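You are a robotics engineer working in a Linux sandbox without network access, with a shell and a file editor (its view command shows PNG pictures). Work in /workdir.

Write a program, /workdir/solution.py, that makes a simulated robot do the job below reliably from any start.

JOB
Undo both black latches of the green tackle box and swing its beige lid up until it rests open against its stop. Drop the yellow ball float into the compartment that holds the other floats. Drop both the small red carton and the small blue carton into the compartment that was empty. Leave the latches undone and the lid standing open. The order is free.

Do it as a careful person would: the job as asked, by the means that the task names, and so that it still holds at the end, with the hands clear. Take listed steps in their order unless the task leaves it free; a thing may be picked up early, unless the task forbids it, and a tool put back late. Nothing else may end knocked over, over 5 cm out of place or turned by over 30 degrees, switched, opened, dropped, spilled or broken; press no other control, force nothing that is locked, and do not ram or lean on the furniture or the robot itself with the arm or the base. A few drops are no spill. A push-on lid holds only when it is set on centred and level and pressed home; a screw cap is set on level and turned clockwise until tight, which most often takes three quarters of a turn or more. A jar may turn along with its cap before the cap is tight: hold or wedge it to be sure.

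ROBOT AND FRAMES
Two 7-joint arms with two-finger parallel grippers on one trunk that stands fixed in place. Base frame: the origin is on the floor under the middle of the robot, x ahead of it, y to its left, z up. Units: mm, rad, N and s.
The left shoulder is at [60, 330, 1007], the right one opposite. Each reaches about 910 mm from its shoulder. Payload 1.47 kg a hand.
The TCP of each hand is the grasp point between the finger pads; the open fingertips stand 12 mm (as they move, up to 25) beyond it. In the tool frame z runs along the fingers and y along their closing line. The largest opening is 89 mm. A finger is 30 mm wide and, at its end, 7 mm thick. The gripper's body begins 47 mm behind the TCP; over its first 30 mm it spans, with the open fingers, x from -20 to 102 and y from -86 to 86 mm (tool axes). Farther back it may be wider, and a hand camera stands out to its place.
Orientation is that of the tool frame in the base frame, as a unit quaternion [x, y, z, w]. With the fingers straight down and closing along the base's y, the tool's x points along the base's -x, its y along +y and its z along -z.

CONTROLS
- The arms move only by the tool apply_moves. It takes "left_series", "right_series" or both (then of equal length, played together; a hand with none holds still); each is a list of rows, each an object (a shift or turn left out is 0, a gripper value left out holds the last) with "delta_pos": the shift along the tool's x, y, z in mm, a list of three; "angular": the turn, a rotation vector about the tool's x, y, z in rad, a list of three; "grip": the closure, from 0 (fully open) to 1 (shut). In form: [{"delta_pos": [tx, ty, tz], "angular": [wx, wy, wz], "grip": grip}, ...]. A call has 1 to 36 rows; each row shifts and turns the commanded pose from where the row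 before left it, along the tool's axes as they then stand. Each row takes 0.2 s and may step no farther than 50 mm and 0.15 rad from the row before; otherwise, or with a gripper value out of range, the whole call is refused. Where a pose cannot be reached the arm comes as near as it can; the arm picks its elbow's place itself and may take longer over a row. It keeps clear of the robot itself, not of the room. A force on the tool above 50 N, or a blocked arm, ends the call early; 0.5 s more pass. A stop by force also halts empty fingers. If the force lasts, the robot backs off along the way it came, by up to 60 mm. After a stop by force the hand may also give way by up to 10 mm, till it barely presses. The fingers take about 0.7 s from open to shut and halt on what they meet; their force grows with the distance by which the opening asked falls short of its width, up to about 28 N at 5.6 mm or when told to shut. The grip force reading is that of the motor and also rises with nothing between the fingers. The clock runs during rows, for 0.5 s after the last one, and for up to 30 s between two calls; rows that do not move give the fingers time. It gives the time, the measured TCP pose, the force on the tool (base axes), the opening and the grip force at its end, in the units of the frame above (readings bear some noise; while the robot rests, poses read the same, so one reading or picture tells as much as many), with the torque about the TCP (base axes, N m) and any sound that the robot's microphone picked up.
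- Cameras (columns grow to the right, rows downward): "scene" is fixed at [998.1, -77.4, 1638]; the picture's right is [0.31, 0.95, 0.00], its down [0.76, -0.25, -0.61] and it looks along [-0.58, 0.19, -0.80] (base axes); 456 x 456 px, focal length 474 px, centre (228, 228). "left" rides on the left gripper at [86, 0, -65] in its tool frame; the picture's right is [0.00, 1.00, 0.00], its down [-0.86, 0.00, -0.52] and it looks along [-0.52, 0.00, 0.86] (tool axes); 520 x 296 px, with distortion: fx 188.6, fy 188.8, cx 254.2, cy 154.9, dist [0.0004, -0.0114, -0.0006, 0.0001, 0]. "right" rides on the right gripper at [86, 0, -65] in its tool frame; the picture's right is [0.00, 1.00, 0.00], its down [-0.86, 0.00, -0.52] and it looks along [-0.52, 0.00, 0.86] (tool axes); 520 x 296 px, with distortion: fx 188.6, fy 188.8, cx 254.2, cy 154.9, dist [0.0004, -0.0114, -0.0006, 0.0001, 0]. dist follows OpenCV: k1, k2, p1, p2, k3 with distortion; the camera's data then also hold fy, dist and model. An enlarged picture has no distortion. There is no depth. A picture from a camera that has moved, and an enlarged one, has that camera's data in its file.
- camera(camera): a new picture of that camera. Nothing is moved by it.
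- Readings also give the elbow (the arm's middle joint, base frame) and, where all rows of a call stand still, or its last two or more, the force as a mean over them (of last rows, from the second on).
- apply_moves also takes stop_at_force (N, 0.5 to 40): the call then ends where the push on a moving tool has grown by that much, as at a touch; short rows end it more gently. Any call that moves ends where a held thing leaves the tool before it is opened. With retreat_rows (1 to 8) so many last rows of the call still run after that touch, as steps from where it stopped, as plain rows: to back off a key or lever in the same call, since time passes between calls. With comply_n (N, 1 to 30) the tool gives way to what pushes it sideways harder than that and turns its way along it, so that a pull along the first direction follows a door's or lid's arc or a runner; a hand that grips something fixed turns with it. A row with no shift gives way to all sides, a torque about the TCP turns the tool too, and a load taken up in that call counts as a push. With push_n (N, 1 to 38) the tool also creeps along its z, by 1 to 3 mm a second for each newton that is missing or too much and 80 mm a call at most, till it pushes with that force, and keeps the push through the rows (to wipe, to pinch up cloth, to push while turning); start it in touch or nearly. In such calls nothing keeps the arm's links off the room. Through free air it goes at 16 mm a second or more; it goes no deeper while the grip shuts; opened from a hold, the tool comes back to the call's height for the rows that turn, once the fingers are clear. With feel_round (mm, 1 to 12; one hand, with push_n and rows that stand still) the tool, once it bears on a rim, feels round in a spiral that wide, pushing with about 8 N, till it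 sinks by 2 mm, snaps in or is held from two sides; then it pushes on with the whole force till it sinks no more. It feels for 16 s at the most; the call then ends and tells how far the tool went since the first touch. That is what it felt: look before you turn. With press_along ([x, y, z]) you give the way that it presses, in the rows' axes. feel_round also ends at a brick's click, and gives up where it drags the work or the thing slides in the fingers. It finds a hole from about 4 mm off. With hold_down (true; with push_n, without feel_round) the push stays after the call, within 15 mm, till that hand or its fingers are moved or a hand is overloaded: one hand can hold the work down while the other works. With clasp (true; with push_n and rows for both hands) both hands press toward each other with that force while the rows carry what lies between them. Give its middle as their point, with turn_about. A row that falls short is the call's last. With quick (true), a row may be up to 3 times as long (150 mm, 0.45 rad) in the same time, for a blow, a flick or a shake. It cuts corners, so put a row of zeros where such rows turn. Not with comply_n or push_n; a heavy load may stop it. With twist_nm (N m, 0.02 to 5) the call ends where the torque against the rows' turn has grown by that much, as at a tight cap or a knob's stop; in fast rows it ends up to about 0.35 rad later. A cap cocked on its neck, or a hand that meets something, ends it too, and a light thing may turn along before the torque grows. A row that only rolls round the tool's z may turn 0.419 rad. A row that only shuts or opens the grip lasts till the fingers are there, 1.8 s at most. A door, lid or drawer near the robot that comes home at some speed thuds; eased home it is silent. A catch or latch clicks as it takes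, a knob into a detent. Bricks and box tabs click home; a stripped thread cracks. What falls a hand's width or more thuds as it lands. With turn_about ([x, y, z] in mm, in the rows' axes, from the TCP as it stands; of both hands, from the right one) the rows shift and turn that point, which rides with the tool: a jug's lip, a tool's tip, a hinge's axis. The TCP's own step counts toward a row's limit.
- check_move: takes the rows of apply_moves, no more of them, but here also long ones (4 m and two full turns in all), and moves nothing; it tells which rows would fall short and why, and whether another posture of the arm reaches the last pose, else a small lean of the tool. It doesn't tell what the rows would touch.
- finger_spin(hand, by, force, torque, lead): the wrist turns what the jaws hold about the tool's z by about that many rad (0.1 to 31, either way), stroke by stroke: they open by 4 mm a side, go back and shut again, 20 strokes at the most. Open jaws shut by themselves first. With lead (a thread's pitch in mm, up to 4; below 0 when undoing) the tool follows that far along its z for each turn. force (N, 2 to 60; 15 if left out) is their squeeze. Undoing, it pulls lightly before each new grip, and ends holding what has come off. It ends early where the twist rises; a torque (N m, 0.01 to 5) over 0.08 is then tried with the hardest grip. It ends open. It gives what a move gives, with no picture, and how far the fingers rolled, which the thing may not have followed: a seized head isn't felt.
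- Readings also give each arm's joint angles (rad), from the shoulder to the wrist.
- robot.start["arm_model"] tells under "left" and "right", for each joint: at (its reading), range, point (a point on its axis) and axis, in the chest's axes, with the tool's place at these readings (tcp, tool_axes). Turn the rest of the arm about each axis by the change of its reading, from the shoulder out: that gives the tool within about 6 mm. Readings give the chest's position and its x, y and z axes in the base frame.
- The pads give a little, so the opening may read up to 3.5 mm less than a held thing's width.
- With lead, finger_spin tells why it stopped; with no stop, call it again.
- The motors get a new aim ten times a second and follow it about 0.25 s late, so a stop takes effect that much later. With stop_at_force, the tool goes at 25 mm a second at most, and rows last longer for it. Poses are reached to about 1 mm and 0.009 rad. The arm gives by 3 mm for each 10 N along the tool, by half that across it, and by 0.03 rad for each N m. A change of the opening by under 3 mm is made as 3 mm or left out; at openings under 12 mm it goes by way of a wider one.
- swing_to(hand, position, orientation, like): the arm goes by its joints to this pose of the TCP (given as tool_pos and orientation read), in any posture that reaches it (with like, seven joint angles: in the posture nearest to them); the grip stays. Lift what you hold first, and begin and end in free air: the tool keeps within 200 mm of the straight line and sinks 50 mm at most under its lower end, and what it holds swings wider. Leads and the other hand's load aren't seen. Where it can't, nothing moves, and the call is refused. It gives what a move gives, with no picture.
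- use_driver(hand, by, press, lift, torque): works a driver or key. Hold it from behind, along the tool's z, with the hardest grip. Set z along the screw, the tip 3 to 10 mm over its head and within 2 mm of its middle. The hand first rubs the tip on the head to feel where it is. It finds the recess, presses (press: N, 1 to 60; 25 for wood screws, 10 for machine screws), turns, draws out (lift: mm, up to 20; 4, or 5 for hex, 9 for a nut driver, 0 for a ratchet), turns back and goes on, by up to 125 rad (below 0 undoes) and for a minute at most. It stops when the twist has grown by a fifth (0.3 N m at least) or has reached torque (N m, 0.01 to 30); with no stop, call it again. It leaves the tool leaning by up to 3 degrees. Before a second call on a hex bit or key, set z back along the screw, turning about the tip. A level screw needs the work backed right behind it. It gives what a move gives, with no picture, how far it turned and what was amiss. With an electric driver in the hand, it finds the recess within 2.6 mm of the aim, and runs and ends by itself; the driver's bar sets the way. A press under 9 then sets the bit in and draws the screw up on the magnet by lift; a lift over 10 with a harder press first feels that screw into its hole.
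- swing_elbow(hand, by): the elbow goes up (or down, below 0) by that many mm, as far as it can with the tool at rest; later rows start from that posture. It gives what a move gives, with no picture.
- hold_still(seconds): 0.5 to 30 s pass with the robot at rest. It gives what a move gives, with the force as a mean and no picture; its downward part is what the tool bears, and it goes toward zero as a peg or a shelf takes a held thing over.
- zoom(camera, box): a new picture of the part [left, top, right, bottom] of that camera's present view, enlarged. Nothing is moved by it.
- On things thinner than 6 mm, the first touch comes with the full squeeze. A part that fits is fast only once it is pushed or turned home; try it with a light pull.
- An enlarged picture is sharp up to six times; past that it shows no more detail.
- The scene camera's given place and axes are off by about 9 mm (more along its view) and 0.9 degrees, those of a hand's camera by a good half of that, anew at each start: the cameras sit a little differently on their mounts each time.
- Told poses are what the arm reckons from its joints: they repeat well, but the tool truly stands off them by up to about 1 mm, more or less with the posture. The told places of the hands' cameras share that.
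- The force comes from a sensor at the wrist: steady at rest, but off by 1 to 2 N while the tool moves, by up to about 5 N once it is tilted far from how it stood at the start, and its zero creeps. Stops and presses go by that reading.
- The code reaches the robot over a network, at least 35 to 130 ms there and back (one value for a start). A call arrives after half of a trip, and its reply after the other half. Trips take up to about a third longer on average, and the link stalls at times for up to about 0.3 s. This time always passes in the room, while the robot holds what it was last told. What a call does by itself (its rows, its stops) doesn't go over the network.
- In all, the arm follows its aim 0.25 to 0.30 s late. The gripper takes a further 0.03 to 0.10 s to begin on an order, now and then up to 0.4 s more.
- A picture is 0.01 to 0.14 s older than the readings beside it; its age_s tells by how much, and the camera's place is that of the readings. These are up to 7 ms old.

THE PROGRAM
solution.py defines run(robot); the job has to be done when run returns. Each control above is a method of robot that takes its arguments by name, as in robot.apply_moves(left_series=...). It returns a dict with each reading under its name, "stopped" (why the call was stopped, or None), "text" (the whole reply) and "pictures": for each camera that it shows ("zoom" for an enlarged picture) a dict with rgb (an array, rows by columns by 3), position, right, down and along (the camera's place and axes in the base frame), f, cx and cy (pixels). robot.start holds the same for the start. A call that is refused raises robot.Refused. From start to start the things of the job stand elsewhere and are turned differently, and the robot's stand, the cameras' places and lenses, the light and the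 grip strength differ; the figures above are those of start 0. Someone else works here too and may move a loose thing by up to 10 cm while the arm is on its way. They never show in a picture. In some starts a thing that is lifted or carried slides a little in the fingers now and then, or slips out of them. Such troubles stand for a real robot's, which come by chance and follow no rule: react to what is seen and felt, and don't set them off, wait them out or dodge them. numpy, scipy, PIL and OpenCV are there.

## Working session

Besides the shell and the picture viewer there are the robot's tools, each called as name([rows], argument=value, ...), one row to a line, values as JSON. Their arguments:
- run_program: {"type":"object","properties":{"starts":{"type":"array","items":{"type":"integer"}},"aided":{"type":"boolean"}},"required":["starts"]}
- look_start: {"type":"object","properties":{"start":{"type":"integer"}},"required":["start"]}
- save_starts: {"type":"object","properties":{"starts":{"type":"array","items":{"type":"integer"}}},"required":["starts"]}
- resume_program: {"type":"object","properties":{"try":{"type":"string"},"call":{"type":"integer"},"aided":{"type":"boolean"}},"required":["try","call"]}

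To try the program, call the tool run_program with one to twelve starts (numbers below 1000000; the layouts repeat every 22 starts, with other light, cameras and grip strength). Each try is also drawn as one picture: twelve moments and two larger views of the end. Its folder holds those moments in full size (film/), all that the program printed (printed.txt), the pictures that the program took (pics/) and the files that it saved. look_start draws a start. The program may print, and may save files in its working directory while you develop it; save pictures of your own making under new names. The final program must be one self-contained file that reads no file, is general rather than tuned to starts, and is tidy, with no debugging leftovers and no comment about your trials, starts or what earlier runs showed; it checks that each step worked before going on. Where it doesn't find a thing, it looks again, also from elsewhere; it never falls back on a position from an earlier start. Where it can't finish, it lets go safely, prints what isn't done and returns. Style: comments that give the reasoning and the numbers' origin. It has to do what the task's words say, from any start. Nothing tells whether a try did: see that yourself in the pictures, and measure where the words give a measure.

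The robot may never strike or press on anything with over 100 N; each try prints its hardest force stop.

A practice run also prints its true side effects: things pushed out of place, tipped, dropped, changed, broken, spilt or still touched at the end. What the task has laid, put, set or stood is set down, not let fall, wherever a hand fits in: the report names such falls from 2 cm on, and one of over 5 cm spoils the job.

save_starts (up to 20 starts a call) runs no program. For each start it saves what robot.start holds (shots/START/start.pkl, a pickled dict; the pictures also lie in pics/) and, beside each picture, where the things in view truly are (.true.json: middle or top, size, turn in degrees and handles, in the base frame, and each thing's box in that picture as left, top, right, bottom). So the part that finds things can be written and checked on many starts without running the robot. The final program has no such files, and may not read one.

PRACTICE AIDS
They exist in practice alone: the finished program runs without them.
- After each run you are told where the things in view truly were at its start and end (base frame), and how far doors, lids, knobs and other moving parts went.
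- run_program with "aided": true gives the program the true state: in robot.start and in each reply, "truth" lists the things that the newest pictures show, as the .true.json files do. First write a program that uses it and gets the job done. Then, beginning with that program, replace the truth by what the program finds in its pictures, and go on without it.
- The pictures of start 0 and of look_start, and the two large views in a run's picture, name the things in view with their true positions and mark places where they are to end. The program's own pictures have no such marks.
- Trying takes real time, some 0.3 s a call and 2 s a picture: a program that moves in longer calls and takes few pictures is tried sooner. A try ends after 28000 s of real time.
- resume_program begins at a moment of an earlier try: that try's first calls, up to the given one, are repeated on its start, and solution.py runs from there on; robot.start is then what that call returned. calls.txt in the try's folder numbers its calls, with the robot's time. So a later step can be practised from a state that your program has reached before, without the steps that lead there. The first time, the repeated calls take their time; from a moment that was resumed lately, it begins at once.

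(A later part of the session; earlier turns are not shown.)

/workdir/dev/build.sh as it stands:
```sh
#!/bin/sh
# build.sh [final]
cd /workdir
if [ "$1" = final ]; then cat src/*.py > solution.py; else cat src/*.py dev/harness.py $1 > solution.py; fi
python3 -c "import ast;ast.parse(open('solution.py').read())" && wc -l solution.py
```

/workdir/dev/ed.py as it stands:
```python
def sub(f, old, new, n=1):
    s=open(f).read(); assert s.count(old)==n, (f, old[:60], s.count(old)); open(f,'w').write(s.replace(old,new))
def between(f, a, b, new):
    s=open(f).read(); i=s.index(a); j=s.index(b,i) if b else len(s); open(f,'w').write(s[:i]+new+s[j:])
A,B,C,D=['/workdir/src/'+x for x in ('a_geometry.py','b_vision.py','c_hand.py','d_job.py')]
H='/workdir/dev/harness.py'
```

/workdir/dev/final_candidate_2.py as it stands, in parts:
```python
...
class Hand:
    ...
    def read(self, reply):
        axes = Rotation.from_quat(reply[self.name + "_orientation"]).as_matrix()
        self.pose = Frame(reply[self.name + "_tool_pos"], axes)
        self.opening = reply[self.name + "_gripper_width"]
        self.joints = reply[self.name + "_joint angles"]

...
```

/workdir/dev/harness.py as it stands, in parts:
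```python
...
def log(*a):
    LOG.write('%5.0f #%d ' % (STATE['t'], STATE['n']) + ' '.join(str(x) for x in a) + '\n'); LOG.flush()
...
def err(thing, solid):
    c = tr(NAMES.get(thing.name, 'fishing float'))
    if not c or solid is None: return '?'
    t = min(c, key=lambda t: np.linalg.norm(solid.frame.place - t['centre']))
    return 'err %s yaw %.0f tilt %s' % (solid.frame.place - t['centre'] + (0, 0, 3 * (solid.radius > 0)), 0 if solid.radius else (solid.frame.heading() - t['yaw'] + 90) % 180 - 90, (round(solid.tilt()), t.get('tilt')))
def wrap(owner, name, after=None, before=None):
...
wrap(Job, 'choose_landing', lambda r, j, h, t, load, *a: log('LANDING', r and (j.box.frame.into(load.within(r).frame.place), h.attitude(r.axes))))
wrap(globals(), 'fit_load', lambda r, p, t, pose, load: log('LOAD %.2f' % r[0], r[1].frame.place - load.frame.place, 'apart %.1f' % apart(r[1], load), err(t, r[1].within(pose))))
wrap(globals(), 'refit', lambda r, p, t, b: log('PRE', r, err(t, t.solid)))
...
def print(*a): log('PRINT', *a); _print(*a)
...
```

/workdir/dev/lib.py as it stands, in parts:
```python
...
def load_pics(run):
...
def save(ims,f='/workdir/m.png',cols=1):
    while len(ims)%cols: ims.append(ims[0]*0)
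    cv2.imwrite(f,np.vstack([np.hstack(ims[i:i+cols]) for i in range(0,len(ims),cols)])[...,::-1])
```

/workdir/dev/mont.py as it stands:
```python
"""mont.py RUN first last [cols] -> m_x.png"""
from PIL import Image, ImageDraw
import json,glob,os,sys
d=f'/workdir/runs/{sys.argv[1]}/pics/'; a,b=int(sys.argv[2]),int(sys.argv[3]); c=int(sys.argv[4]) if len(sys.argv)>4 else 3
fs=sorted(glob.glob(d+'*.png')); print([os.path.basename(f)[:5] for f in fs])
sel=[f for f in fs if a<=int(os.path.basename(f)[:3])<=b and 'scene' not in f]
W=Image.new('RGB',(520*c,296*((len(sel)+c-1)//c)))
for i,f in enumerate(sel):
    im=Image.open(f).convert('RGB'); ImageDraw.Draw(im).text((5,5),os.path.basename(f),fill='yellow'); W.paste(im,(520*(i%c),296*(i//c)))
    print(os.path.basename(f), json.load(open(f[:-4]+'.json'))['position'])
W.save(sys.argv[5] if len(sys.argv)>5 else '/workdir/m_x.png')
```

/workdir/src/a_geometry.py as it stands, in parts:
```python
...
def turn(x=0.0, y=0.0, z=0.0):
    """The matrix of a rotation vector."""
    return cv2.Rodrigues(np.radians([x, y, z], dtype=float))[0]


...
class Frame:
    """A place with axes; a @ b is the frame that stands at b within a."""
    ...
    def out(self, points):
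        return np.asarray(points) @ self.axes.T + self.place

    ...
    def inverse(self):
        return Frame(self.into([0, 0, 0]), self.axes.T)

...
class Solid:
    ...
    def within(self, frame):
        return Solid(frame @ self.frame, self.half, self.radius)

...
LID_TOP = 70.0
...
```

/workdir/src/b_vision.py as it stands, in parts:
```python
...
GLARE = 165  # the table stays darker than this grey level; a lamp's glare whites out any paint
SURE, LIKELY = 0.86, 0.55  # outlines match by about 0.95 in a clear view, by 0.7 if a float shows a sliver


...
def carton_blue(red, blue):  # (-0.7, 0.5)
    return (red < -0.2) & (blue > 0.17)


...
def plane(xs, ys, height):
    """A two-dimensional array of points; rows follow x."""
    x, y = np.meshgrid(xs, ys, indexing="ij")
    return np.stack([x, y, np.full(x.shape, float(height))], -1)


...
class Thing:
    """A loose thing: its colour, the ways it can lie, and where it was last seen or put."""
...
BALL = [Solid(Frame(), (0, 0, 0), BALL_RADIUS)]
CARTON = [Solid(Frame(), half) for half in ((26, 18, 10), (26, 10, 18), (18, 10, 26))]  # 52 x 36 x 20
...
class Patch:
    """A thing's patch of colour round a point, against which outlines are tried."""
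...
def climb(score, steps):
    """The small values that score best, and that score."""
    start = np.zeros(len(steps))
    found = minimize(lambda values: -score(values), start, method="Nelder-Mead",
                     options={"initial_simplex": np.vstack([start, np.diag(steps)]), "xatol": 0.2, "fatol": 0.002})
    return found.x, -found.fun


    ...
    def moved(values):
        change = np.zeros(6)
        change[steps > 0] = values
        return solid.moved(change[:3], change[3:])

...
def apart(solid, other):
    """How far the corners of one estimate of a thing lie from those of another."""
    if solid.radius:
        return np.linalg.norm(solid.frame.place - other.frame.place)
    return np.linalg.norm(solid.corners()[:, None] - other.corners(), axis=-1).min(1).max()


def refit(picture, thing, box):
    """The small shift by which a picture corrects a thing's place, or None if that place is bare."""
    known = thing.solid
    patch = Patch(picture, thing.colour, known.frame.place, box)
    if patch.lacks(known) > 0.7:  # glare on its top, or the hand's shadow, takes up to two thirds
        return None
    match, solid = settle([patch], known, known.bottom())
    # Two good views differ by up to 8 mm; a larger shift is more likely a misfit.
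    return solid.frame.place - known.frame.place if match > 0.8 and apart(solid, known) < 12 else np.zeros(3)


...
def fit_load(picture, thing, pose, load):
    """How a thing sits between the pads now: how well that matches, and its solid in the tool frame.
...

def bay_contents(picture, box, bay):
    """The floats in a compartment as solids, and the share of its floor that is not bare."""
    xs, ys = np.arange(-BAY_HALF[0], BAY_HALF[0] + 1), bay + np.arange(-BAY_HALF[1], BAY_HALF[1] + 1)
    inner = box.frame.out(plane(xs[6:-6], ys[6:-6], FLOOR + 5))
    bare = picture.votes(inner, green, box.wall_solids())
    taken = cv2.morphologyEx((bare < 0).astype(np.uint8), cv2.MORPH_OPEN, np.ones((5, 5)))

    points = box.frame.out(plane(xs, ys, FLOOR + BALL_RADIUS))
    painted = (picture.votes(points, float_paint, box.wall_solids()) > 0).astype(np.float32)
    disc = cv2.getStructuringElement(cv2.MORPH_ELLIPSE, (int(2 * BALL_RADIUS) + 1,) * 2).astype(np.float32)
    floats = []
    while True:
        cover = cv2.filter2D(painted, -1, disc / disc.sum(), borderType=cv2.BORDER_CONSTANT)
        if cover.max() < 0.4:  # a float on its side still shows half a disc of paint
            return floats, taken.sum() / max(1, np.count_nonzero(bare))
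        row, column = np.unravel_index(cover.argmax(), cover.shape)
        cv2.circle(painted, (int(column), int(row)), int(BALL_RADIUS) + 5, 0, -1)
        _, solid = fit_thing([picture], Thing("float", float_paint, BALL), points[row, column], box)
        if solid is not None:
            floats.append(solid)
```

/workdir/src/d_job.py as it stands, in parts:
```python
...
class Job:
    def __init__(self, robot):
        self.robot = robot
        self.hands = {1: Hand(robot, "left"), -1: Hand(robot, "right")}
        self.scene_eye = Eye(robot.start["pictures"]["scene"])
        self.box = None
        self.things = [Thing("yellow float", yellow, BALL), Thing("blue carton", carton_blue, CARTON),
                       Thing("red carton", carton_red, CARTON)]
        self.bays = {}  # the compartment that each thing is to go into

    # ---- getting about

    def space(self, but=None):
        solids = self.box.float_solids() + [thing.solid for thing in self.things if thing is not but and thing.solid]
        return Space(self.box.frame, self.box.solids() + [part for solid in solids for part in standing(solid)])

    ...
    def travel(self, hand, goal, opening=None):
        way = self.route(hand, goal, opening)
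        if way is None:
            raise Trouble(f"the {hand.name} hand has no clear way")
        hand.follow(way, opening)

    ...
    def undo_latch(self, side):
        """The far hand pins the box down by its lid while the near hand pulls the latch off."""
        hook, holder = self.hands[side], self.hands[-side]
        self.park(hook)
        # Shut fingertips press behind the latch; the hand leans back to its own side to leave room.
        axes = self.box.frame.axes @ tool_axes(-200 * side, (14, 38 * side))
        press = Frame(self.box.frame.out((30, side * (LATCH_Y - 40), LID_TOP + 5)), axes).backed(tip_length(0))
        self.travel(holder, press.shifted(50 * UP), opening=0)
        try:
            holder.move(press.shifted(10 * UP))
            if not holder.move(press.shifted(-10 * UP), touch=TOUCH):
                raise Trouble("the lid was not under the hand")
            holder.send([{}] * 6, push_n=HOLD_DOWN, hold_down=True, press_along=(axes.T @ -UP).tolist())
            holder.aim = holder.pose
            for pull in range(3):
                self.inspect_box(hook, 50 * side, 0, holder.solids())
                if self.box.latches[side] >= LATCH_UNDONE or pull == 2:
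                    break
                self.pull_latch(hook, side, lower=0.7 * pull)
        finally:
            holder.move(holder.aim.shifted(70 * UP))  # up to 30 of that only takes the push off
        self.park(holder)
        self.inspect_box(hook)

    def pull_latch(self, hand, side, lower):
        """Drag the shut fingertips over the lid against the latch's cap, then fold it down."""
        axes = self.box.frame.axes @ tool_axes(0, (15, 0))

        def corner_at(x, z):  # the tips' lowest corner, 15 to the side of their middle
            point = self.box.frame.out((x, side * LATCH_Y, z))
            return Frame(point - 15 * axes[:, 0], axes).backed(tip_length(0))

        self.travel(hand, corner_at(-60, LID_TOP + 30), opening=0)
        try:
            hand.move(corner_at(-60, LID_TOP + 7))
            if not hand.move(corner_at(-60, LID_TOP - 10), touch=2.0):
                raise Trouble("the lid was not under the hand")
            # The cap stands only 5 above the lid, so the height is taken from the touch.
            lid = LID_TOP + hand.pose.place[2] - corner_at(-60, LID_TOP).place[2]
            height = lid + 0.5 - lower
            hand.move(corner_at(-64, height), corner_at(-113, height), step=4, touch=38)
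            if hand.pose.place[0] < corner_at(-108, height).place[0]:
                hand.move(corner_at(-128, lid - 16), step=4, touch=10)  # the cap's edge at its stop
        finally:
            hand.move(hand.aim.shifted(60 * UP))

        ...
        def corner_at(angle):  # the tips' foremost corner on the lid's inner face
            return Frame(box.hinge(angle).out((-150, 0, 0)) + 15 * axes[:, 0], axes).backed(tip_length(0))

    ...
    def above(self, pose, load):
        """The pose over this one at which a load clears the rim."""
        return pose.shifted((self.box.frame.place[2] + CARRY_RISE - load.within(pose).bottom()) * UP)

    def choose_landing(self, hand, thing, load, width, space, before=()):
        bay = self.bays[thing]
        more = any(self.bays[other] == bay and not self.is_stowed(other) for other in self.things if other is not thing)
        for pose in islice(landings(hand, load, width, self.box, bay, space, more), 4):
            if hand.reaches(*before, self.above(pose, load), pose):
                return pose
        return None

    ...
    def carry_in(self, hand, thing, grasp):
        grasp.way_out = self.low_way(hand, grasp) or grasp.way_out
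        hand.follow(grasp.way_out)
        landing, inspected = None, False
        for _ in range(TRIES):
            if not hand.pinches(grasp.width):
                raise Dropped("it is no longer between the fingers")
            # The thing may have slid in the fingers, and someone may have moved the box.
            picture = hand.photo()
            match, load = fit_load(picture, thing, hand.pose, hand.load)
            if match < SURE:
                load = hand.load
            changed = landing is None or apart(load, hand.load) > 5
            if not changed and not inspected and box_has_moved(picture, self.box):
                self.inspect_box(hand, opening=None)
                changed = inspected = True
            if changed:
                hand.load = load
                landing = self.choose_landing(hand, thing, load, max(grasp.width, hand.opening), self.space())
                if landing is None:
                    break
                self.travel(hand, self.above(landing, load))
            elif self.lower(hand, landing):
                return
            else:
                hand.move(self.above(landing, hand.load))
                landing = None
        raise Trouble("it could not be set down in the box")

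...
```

View /workdir/m_2021.png

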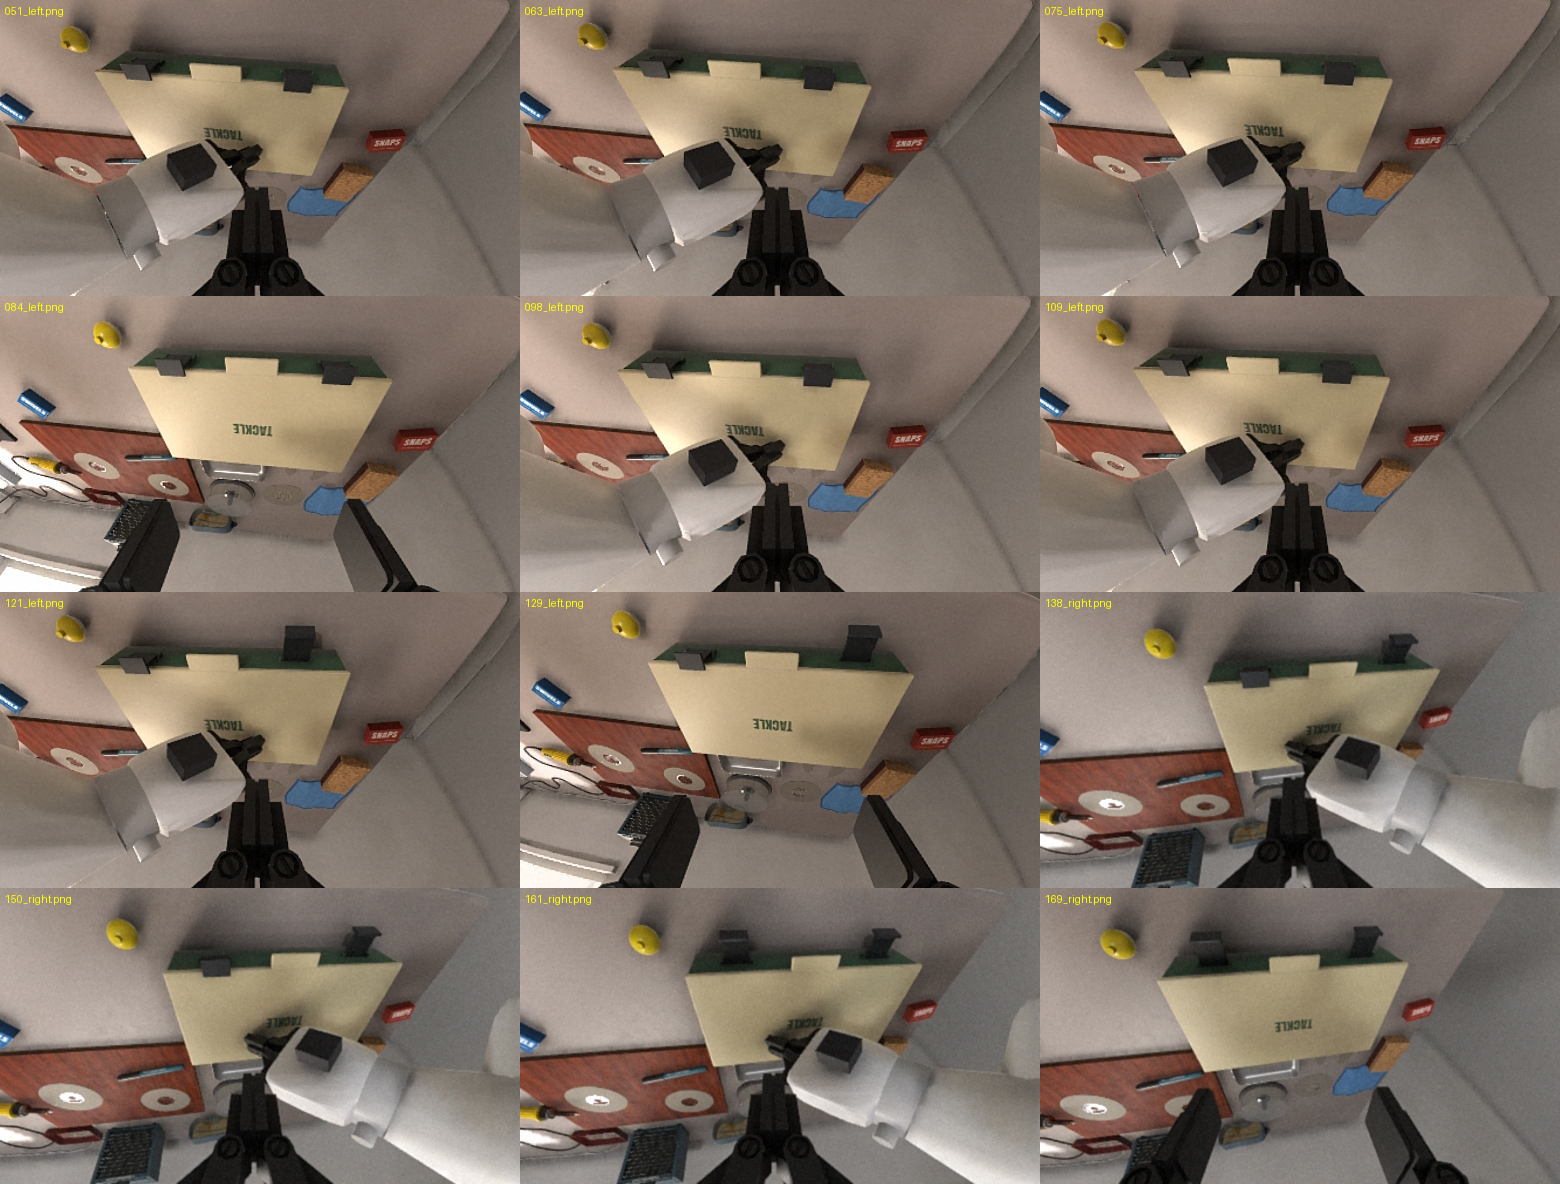

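```bash
cd /workdir
cat > dev/t_pull.py <<'E'
import glob,re,sys,collections
rows=[]
for d in sorted(sum((glob.glob(f'/workdir/runs/{a}_*') for a in sys.argv[1:]),[])):
    try: L=open(d+'/log.txt').read().split('\n')
    except: continue
    k=0
    for i,l in enumerate(L):
        if '>> undo_latch' in l: k=0
        if '>> pull_latch' in l:
            mv=[]; j=i+1
            while ' BOX ' not in L[j]:
                if ' mv ' in L[j]: mv.append(L[j])
                j+=1
            num=lambda s:[float(x) for x in re.search(r'\[(.*?)\]',s).group(1).split(',')]
            t=[n for n,m in enumerate(mv) if 'stopped' in m][0]
            h=mv[0].split()[3]; tr=eval(re.search(r'true (\[.*?\])',L[j]).group(1))
            ok=tr[1 if h=='l' else 2] if len(tr)==3 else None
            rows.append((d.split('/')[-1],h,k,ok,num(mv[t])[2],round(num(mv[t+1])[2]-num(mv[t])[2],1),re.search(r'F \[.*?\]',mv[t]).group()))
            k+=1
c=collections.Counter((r[2],r[3] is not None and r[3]>60) for r in rows); print(sorted(c.items()))
import numpy as np
print('touch z ok',np.percentile([r[4] for r in rows if r[3] and r[3]>60],[0,10,50,90,100]))
for r in rows:
    if not r[3] or r[3]<75 or r[2]: print(r)
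E
python3 dev/t_pull.py 027 028 029 030 031 032 033 034 035 036
```

```text
[((0, False), 15), ((0, True), 123), ((1, True), 15)]
touch z ok [856.5 857.4 857.9 858.3 858.7]
('027_start14', 'r', 0, -0.0, 857.8, 2.3, 'F [0.4, -0.6, 0.8]')
('027_start14', 'r', 1, 80.0, 858.0, -0.6, 'F [-0.4, -0.8, 1.4]')
('027_start9', 'l', 0, -0.0, 857.5, 1.5, 'F [-0.3, 0.4, 0.1]')
('027_start9', 'l', 1, 80.0, 857.4, 0.0, 'F [0.3, 0.4, 1.6]')
('028_start19', 'l', 0, -0.0, 857.8, 1.5, 'F [-0.1, -0.4, 1.0]')
('028_start19', 'l', 1, 80.0, 858.0, 0.3, 'F [-0.6, 0.6, 1.7]')
('031_start49', 'l', 0, -0.0, 858.3, 1.6, 'F [-0.4, 0.0, 1.8]')
('031_start49', 'l', 1, 80.0, 858.3, 0.3, 'F [0.2, 0.5, 1.6]')
('031_start54', 'l', 0, -0.0, 858.0, 1.5, 'F [0.1, -0.1, 0.2]')
('031_start54', 'l', 1, 80.0, 857.9, 0.5, 'F [0.0, -0.2, 0.0]')
('032_start61', 'l', 0, -0.0, 857.5, 1.3, 'F [0.3, 0.7, 1.4]')
('032_start61', 'l', 1, 80.0, 857.5, 0.7, 'F [0.9, 0.2, 1.0]')
('032_start77', 'l', 0, -0.0, 857.7, 2.0, 'F [0.2, 0.7, 1.1]')
('032_start77', 'l', 1, 80.0, 857.8, -0.1, 'F [0.3, 0.5, 1.1]')
('032_start79', 'l', 0, -0.0, 858.0, 0.9, 'F [0.0, -0.4, 1.7]')
('032_start79', 'l', 1, 80.0, 857.9, 0.3, 'F [-0.2, -0.2, 1.8]')
('033_start64', 'l', 0, -0.0, 858.0, 0.6, 'F [0.2, -0.6, 1.1]')
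('033_start64', 'l', 1, 80.0, 857.9, 0.4, 'F [-1.0, 0.6, 1.9]')
('033_start65', 'l', 0, -0.0, 858.0, 1.8, 'F [-0.9, 0.7, 1.5]')
('033_start65', 'l', 1, 80.0, 858.1, 0.0, 'F [0.5, 0.4, 1.4]')
('035_start86', 'l', 0, -0.0, 858.3, 2.9, 'F [0.0, 0.5, 2.1]')
('035_start86', 'l', 1, 80.0, 858.2, -0.2, 'F [0.1, 0.6, 2.3]')
('036_start100', 'l', 0, -0.0, 858.0, 1.2, 'F [0.1, -0.5, 1.3]')
('036_start100', 'l', 1, 80.0, 858.0, -0.2, 'F [-0.3, 0.7, 1.8]')
('036_start100', 'r', 0, -0.0, 857.7, 1.1, 'F [0.1, -0.4, 1.4]')
('036_start100', 'r', 1, 80.0, 857.9, 0.0, 'F [0.0, -0.5, 1.2]')
('036_start101', 'l', 0, -0.0, 858.1, 1.5, 'F [1.1, 0.0, 1.6]')
('036_start101', 'l', 1, 80.0, 858.0, 0.4, 'F [-0.5, 0.4, 1.9]')
('036_start94', 'l', 0, -0.0, 857.1, 1.0, 'F [0.5, 0.2, 1.2]')
('036_start94', 'l', 1, 80.0, 856.8, 0.7, 'F [0.7, 0.0, 1.3]')
```

```bash
cd /workdir && cat > dev/t_load.py <<'E'
"""fit_load with a prior that is wrong by a simulated slide"""
exec(open('/workdir/dev/lib.py').read())
import sys,re,os
from multiprocessing import Pool
NAMES = {'yellow float': 'fishing float', 'blue carton': 'carton of swivels', 'red carton': 'carton of snaps'}
if os.environ.get('ALT'): exec(open(os.environ['ALT']).read())
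def one(d):
    run=os.path.basename(d); L=open(d+'/log.txt').read().split('\n'); out=[]
    P={p.n:p for p in load_pics(run)}
    things={t.name:t for t in [Thing("yellow float", yellow, BALL), Thing("blue carton", carton_blue, CARTON),Thing("red carton", carton_red, CARTON)]}
    cur=None; rng=np.random.default_rng(1)
    for l in L:
        if '#' not in l[:8]: continue
        n=int(l.split()[1][1:]); p=P.get(n)
        if 'LOCATED' in l: cur=things[' '.join(l.split()[3:5])]
        if p is None or ' LOAD ' not in l: continue
        tr=[t for t in p.d['truth'] if t['name']==NAMES[cur.name]]
        if not tr: continue
        t=min(tr,key=lambda t:np.linalg.norm(p.pose.place-t['centre']))
        if np.linalg.norm(p.pose.place-t['centre'])>45 or t['tilt']>4: continue
        c=np.array(t['centre'])-(0,0,3*(cur.shapes is BALL))
        true=cur.shapes[0].within(Frame(c,turn(z=t['yaw']))).within(p.pose.inverse())
        for size in (0,10,20):
            a=rng.uniform(0,2*np.pi); v=size*np.array([np.cos(a),0,-abs(np.sin(a))])
            prior=true.moved(v,(0,0,0))
            m,s=fit_load(p,cur,p.pose,prior)
            if m<globals().get('LIM',SURE): s=prior
            out.append((cur.name,size,m,apart(s,true),run,n))
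    return out
ds=sorted(sum((glob.glob(f'/workdir/runs/{a}_*') for a in sys.argv[1:]),[]))
R=sum(Pool(2).map(one,ds),[])
for name in NAMES:
    for size in (0,10,20):
        r=[x for x in R if x[:2]==(name,size)]
        print(name,size,len(r),'match',np.percentile([x[2] for x in r],[0,10,50]),'err',np.percentile([x[3] for x in r],[50,75,90,100]))
E
time python3 dev/t_load.py 035 036; grep -h " LOAD " runs/03[1256]_*/log.txt | awk '$4<0.8' | cut -c1-150
```

```text
yellow float 0 26 match [0.83 0.87 0.91] err [1.13 1.76 2.64 5.01]
yellow float 10 26 match [0.8  0.83 0.9 ] err [10.   10.82 11.83 12.44]
yellow float 20 26 match [0.72 0.74 0.8 ] err [20. 20. 20. 20.]
blue carton 0 22 match [0.49 0.6  0.79] err [0.   0.   1.77 2.72]
blue carton 10 22 match [0.44 0.51 0.74] err [10. 10. 10. 10.]
blue carton 20 22 match [0.   0.08 0.66] err [20. 20. 20. 20.]
red carton 0 32 match [0.76 0.86 0.91] err [1.75 2.88 3.41 6.4 ]
red carton 10 32 match [0.7  0.81 0.85] err [10. 10. 10. 10.]
red carton 20 32 match [0.25 0.63 0.76] err [20. 20. 20. 20.]
  420 #299 LOAD 0.50 [-0.1  0.   0.8] apart 2.0 err [ 0.1 -0.6 -0.9] yaw 1 tilt 0
  426 #303 LOAD 0.48 [0.6 0.  1.7] apart 2.8 err [ 1.8  0.2 -2. ] yaw 1 tilt 16
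  270 #163 LOAD 0.75 [-0.9  0.   0.6] apart 2.1 err [ 0.  -1.1 -1.7] yaw 0 tilt 0
  284 #178 LOAD 0.79 [-2.1  0.   0.1] apart 2.2 err [ 0.2 -2.3 -1.2] yaw -1 tilt 0
  283 #169 LOAD 0.76 [-1.5  0.   3.3] apart 3.9 err [-1.2 -2.3 -1.7] yaw -0 tilt 1
  291 #173 LOAD 0.78 [0.4 0.  2.7] apart 2.9 err [-0.1 -0.5 -1.2] yaw -1 tilt 16
  262 #157 LOAD 0.45 [-2.6  0.   0.3] apart 2.9 err [ 0.6 -0.  -1.5] yaw -0 tilt 0
  303 #184 LOAD 0.75 [-0.1  0.   1.4] apart 1.6 err [-1.1 -3.1 -1.9] yaw 0 tilt 0
  308 #188 LOAD 0.74 [1.  0.  1.5] apart 1.9 err [ 2.1 -5.  -2.5] yaw 0 tilt 0
  284 #168 LOAD 0.72 [-0.2  0.   0.7] apart 1.8 err [-0.6  0.8 -1.3] yaw 0 tilt 0
  292 #172 LOAD 0.77 [-1.1  0.   2.2] apart 2.5 err [-0.4 -0.3 -2.5] yaw -0 tilt 16
  276 #176 LOAD 0.43 [1. 0. 2.] apart 3.1 err [-0.5  1.8 -0.8] yaw 1 tilt 16
  258 #163 LOAD 0.46 [-3.9  0.   2. ] apart 5.6 err [ 1.2 -0.5 -3.9] yaw -0 tilt 0
  260 #160 LOAD 0.66 [-8.5  0.  29. ] apart 42.2 err [ -7.   -6.2 -26.5] yaw -0 tilt (35, 2)
  267 #164 LOAD 0.78 [1.2 0.  2.8] apart 3.1 err [-0.5  0.3 -0.5] yaw 0 tilt (16, 16)
  244 #149 LOAD 0.76 [-1.6  0.   0.3] apart 1.9 err [ 1.4 -0.2 -0.5] yaw -0 tilt (1, 0)
  267 #170 LOAD 0.78 [-1.7  0.   0.4] apart 2.0 err [ 2.1 -0.4 -1.6] yaw 1 tilt (1, 0)
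  274 #174 LOAD 0.79 [0.8 0.  1.5] apart 1.8 err [ 2.5  1.5 -1.9] yaw -0 tilt (16, 16)
  282 #174 LOAD 0.56 [0.1 0.  0.3] apart 4.0 err [-0.7 -2.  -1.4] yaw -1 tilt (7, 0)
  303 #198 LOAD 0.79 [0.9 0.  1.9] apart 3.1 err [ 3.1 -6.  -3.2] yaw -0 tilt (2, 0)
  261 #164 LOAD 0.79 [1.1 0.  1.5] apart 1.9 err [ 0.5  0.4 -1.4] yaw -1 tilt (16, 16)
  268 #173 LOAD 0.79 [-0.6  0.   0. ] apart 2.3 err [ 0.2 -0.1  0.3] yaw 2 tilt (17, 16)
  248 #160 LOAD 0.75 [-0.6  0.   0.5] apart 1.6 err [ 2.7 -0.7 -1.4] yaw 0 tilt (2, 0)
  253 #164 LOAD 0.50 [0.2 0.  1.8] apart 2.2 err [ 3.6  0.4 -0.7] yaw 1 tilt (16, 16)
  241 #152 LOAD 0.78 [0.9 0.  1.7] apart 2.1 err [ 1.6 -0.2 -1. ] yaw -1 tilt (16, 16)
  253 #160 LOAD 0.79 [-0.9  0.   0.8] apart 1.5 err [ 0.   0.1 -0.7] yaw -1 tilt (1, 0)
  260 #164 LOAD 0.77 [-0.3  0.   0.2] apart 0.4 err [ 0.2  1.2 -0.7] yaw -1 tilt (16, 16)
  272 #181 LOAD 0.56 [-0.5  0.   0.7] apart 2.3 err [-0.5 -1.1  0.4] yaw 0 tilt (1, 0)
  323 #216 LOAD 0.73 [ 0.6  0.  -1.6] apart 3.1 err [-0.4 -2.2  1.2] yaw -0 tilt (5, 11)
  246 #160 LOAD 0.74 [-1.1  0.   0.4] apart 2.3 err [ 0.4 -0.1 -0.1] yaw 0 tilt (3, 0)
  252 #164 LOAD 0.43 [-0.   0.   0.2] apart 4.6 err [0.6 1.4 0.9] yaw 2 tilt (19, 17)
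  269 #175 LOAD 0.72 [-0.2  0.   0.1] apart 0.7 err [ 0.5  1.  -0.7] yaw -0 tilt (2, 0)
  258 #160 LOAD 0.72 [ 1.   0.  14.8] apart 31.3 err [ -0.    0.5 -16. ] yaw 1 tilt (38, 0)
  284 #174 LOAD 0.50 [0.3 0.  1.2] apart 7.7 err [-0.4  1.5 -1.9] yaw -0 tilt (13, 0)
  288 #186 LOAD 0.43 [1.  0.  3.3] apart 3.9 err [-0.6  2.6  1.3] yaw -0 tilt (1, 1)
  285 #177 LOAD 0.61 [-0.4  0.   0.5] apart 2.0 err [-0.6  1.2 -1.3] yaw 0 tilt (3, 0)
  329 #211 LOAD 0.78 [1.  0.  1.6] apart 2.4 err [ 0.3 -3.7 -0.7] yaw 0 tilt (1, 1)
  213 #131 LOAD 0.78 [0.4 0.  0.3] apart 0.5 err [ 0.8  4.2 -0.6] yaw 0 tilt (8, 7)
  265 #169 LOAD 0.78 [-0.4  0.   1.2] apart 1.8 err [-0.2 -0.4 -1.1] yaw -1 tilt (2, 0)
  258 #157 LOAD 0.74 [-1.1  0.  -0.1] apart 2.5 err [-1.1  1.1 -1.1] yaw -0 tilt (4, 0)
  288 #181 LOAD 0.79 [-0.1  0.   0.3] apart 0.4 err [ 2.2 -0.3 -0.6] yaw 1 tilt (0, 0)
  294 #185 LOAD 0.78 [1. 0. 1.] apart 1.5 err [ 2.3 -0.3 -1.5] yaw 1 tilt (16, 16)
  328 #212 LOAD 0.76 [ 0.7  0.  -0.1] apart 1.8 err [-0.5 -2.1  0.4] yaw -0 tilt (5, 8)
real	0m18.604s
user	0m32.163s
sys	0m0.980s
```

```bash
cd /workdir && cat > dev/alt1.py <<'E'
LIM=float(os.environ.get('LIM',0.8))
PALE=float(os.environ.get('PALE',1)); COST=float(os.environ.get('COST',0.006)); MULTI=int(os.environ.get('MULTI',0))
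def fit_load(picture, thing, pose, load):
    col=thing.colour
    if col is carton_blue: col=lambda r,b: carton_blue(PALE*r,PALE*b)
    patch = Patch(picture, col, pose.out(load.frame.place))
    def slid(values):
        return load.moved((values[0], 0, values[1]), (0, values[2], 0))
    def score(values):
        cost = COST * np.linalg.norm(values[:2]) + (0.0006 if load.radius else 0.002) * abs(values[2])
        return patch.match(slid(values).within(pose)) - cost
    first=np.zeros(3)
    if MULTI:
        first=max((np.array([x,z,0.]) for x in range(-24,25,4) for z in range(0,25,4)),key=score)
    values, match = climb(lambda v:score(v+first), (4, 4, 25 if load.radius else 8))
    s=slid(values+first)
    return patch.match(s.within(pose)), s
E
for v in "PALE=1" "PALE=2" "PALE=2 MULTI=1" "PALE=2 MULTI=1 COST=0.004" "PALE=3 MULTI=1 COST=0.004"; do echo "== $v"; env ALT=dev/alt1.py $v python3 dev/t_load.py 031 035 036; done
```

```text
== PALE=1
yellow float 0 45 match [0.82 0.87 0.92] err [1.12 2.14 2.99 5.5 ]
yellow float 10 45 match [0.77 0.87 0.92] err [ 9.89 10.42 11.22 12.44]
yellow float 20 45 match [0.69 0.83 0.9 ] err [ 7.42 13.7  17.17 20.  ]
blue carton 0 34 match [0.49 0.59 0.8 ] err [ 0.4   1.75  2.32 35.62]
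blue carton 10 34 match [0.51 0.57 0.8 ] err [ 7.75 10.   10.   34.49]
blue carton 20 34 match [0.   0.06 0.81] err [20.   20.   23.46 39.  ]
red carton 0 53 match [0.8  0.87 0.92] err [2.21 3.47 6.2  9.76]
red carton 10 53 match [0.8  0.87 0.92] err [ 4.38  5.75  8.74 10.76]
red carton 20 53 match [0.25 0.85 0.91] err [10.73 25.01 31.77 41.93]
== PALE=2
yellow float 0 45 match [0.82 0.87 0.92] err [1.12 2.14 2.99 5.5 ]
yellow float 10 45 match [0.77 0.87 0.92] err [ 9.89 10.42 11.22 12.44]
yellow float 20 45 match [0.69 0.83 0.9 ] err [ 7.42 13.7  17.17 20.  ]
blue carton 0 34 match [0.58 0.8  0.91] err [0.99 1.79 2.31 4.56]
blue carton 10 34 match [0.64 0.81 0.91] err [ 2.    4.57  9.78 10.  ]
blue carton 20 34 match [0.   0.82 0.91] err [11.91 20.08 25.34 30.02]
red carton 0 53 match [0.8  0.87 0.92] err [2.21 3.47 6.2  9.76]
red carton 10 53 match [0.8  0.87 0.92] err [ 4.38  5.75  8.74 10.76]
red carton 20 53 match [0.25 0.85 0.91] err [10.73 25.01 31.77 41.93]
== PALE=2 MULTI=1
yellow float 0 45 match [0.82 0.87 0.92] err [1.12 2.14 3.46 5.5 ]
yellow float 10 45 match [0.77 0.86 0.93] err [ 7.19  8.49  9.64 13.68]
yellow float 20 45 match [0.69 0.85 0.92] err [ 7.29 11.43 15.21 20.  ]
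blue carton 0 34 match [0.62 0.8  0.91] err [0.99 1.75 1.98 4.56]
blue carton 10 34 match [0.64 0.81 0.91] err [ 2.    3.91  8.43 10.  ]
blue carton 20 34 match [0.63 0.81 0.91] err [ 6.25  8.92 17.54 20.  ]
red carton 0 53 match [0.8  0.87 0.92] err [2.32 3.74 4.97 8.75]
red carton 10 53 match [0.79 0.87 0.92] err [ 3.76  4.78  6.29 10.  ]
red carton 20 53 match [0.25 0.83 0.91] err [ 6.57  8.65 12.32 20.  ]
== PALE=2 MULTI=1 COST=0.004
yellow float 0 45 match [0.82 0.88 0.92] err [1.92 2.46 3.98 8.34]
yellow float 10 45 match [0.77 0.87 0.93] err [ 7.16  8.37  9.46 16.54]
yellow float 20 45 match [0.69 0.87 0.92] err [ 7.2  10.44 13.05 20.  ]
blue carton 0 34 match [0.62 0.81 0.91] err [1.36 1.98 2.8  5.08]
blue carton 10 34 match [0.65 0.81 0.91] err [ 1.81  4.    8.55 10.  ]
blue carton 20 34 match [0.67 0.81 0.91] err [ 5.55  8.13 17.17 20.  ]
red carton 0 53 match [0.79 0.87 0.92] err [2.52 3.95 5.42 8.58]
red carton 10 53 match [0.8  0.88 0.92] err [ 3.57  5.14  6.35 11.2 ]
red carton 20 53 match [0.25 0.83 0.91] err [ 5.58  8.46 11.77 48.86]
== PALE=3 MULTI=1 COST=0.004
yellow float 0 45 match [0.82 0.88 0.92] err [1.92 2.46 3.98 8.34]
yellow float 10 45 match [0.77 0.87 0.93] err [ 7.16  8.37  9.46 16.54]
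yellow float 20 45 match [0.69 0.87 0.92] err [ 7.2  10.44 13.05 20.  ]
blue carton 0 34 match [0.78 0.86 0.92] err [ 1.29  2.14  2.53 28.87]
blue carton 10 34 match [0.8  0.86 0.92] err [ 1.76  3.24  5.21 33.25]
blue carton 20 34 match [0.73 0.86 0.91] err [ 4.46  7.36  9.92 28.5 ]
red carton 0 53 match [0.79 0.87 0.92] err [2.52 3.95 5.42 8.58]
red carton 10 53 match [0.8  0.88 0.92] err [ 3.57  5.14  6.35 11.2 ]
red carton 20 53 match [0.25 0.83 0.91] err [ 5.58  8.46 11.77 48.86]
```

```bash
cd /workdir && python3 - <<'E'
exec(open('/workdir/dev/ed.py').read())
between(B,'def fit_load(','def bay_contents(','''def slid_load(picture, thing, pose, load):
    """How a thing sits between the pads, in the tool frame, if it has clearly slid; else None.

    Flat pads leave it free only to slide along them and to tilt about the closing line.
    """
    def colour(red, blue):  # the sheen on its top halves a carton's blue, and nothing behind it is bluish
        gain = 2 if thing.colour is carton_blue else 1
        return thing.colour(gain * red, gain * blue)

    patch = Patch(picture, colour, pose.out(load.frame.place))

    def slid(values):
        return load.moved((values[0], 0, values[1]), (0, values[2], 0))

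    def score(values):  # the small cost leaves alone what the picture does not show
        cost = 0.006 * np.linalg.norm(values[:2]) + (0.0006 if load.radius else 0.002) * abs(values[2])
        return patch.match(slid(values).within(pose)) - cost

    rough = max(plane(np.arange(-24, 25, 4), np.arange(0, 25, 4), 0).reshape(-1, 3), key=score)
    best = slid(rough + climb(lambda values: score(rough + values), (4, 4, 25 if load.radius else 8))[0])
    # The fit of a load that has not moved is off by up to 6 mm.
    return best if patch.match(best.within(pose)) > CLEAR and apart(best, load) > 6 else None


''')
sub(B,'''SURE, LIKELY = 0.86, 0.55  # outlines match by about 0.95 in a clear view, by 0.7 if a float shows a sliver
''','''# Outlines match by about 0.95 in an open view, 0.9 next to the fingers, 0.7 if a float shows a sliver.
SURE, CLEAR, LIKELY = 0.86, 0.8, 0.55
''')
sub(B,'if match > 0.8 and apart(solid, known) < 12','if match > CLEAR and apart(solid, known) < 12')
sub(D,'''            match, load = fit_load(picture, thing, hand.pose, hand.load)
            if match < SURE:
                load = hand.load
            changed = landing is None or apart(load, hand.load) > 5
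''','''            slid = slid_load(picture, thing, hand.pose, hand.load)
            hand.load = slid or hand.load
            changed = landing is None or slid is not None
''')
sub(D,'''                hand.load = load
                landing = self.choose_landing(hand, thing, load, max(grasp.width, hand.opening), self.space())
                if landing is None:
                    break
                self.travel(hand, self.above(landing, load))
''','''                landing = self.choose_landing(hand, thing, hand.load, max(grasp.width, hand.opening), self.space())
                if landing is None:
                    break
                self.travel(hand, self.above(landing, hand.load))
''')
# latch pulls
sub(D,'''        self.bays = {}  # the compartment that each thing is to go into
''','''        self.bays = {}  # the compartment that each thing is to go into
        self.pulls = {1: 0, -1: 0}  # how often each latch has been pulled at
''')
sub(D,'''                self.pull_latch(hook, side, lower=0.7 * pull)
''','''                self.pull_latch(hook, side)
''')
sub(D,'''    def pull_latch(self, hand, side, lower):
''','''    def pull_latch(self, hand, side):
''')
sub(D,'''            # The cap stands only 5 above the lid, so the height is taken from the touch.
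            lid = LID_TOP + hand.pose.place[2] - corner_at(-60, LID_TOP).place[2]
            height = lid + 0.5 - lower
''','''            # The cap stands only 5 above the lid, so the height is taken from the touch. The tips tend
            # to ride over a stiff latch: each new pull bears down by another 0.6, which is 2 N.
            lid = LID_TOP + hand.pose.place[2] - corner_at(-60, LID_TOP).place[2]
            self.pulls[side] += 1
            height = lid - 0.6 * min(self.pulls[side], 5)
''')
sub(H,"wrap(globals(), 'fit_load', lambda r, p, t, pose, load: log('LOAD %.2f' % r[0], r[1].frame.place - load.frame.place, 'apart %.1f' % apart(r[1], load), err(t, r[1].within(pose))))",
"wrap(globals(), 'slid_load', lambda r, p, t, pose, load: log('LOAD', r and ('SLID', r.frame.place - load.frame.place, 'apart %.1f' % apart(r, load), err(t, r.within(pose))), '| prior', err(t, load.within(pose))))")
E
sed -i 's/m,s=fit_load(p,cur,p.pose,prior)/s=slid_load(p,cur,p.pose,prior); m=float(s is not None); s=s or prior/; /LIM/d; s/.match.,np.percentile(\[x\[2\] for x in r\],\[0,10,50\])/"flagged",np.mean([x[2] for x in r]).round(2)/' dev/t_load.py; python3 dev/t_load.py 031 032 033 034 035 036; dev/build.sh; awk 'length > 120' src/*.py
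```

```text
yellow float 0 58 flagged 0.0 err [0. 0. 0. 0.]
yellow float 10 58 flagged 0.31 err [10.   10.   10.   13.68]
yellow float 20 58 flagged 0.91 err [ 7.54 11.75 15.6  20.  ]
blue carton 0 57 flagged 0.02 err [ 0.    0.    0.   40.37]
blue carton 10 57 flagged 0.91 err [ 2.67  3.93  8.69 27.36]
blue carton 20 57 flagged 0.91 err [ 6.63  8.95 14.9  20.  ]
red carton 0 77 flagged 0.09 err [ 0.    0.    0.   30.88]
red carton 10 77 flagged 0.97 err [ 3.63  4.78  6.73 10.  ]
red carton 20 77 flagged 0.97 err [ 6.57  8.7  11.89 43.82]
1716 solution.py
```

```bash
cd /workdir && cat >> dev/t_load.py <<'E'
bad=[x for x in R if x[1]==0 and x[2]]
ims=[]
for x in bad:
    print(x)
    p=[p for p in load_pics(x[4]) if p.n==x[5]][0]
    im=np.clip(p.rgb*1.5,0,255).astype(np.uint8)[96:296,150:360]; ims.append(cv2.resize(im,None,fx=1.7,fy=1.7))
if ims: save(ims,'/workdir/m_load.png',4)
E
python3 dev/t_load.py 031 032 033 034 035 036 | tail -9
```

```text
red carton 20 77 flagged 0.97 err [ 6.57  8.7  11.89 43.82]
('red carton', 0, 1.0, np.float64(7.541488470838736), '031_start50', 194)
('red carton', 0, 1.0, np.float64(7.258474193936609), '031_start53', 188)
('red carton', 0, 1.0, np.float64(6.674056384298618), '031_start56', 194)
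('red carton', 0, 1.0, np.float64(30.87982328660805), '033_start65', 287)
('blue carton', 0, 1.0, np.float64(40.372877648589636), '034_start73', 233)
('red carton', 0, 1.0, np.float64(8.213017815712554), '034_start73', 293)
('red carton', 0, 1.0, np.float64(7.738879291122123), '035_start80', 194)
('red carton', 0, 1.0, np.float64(8.745898977218138), '035_start80', 198)
```

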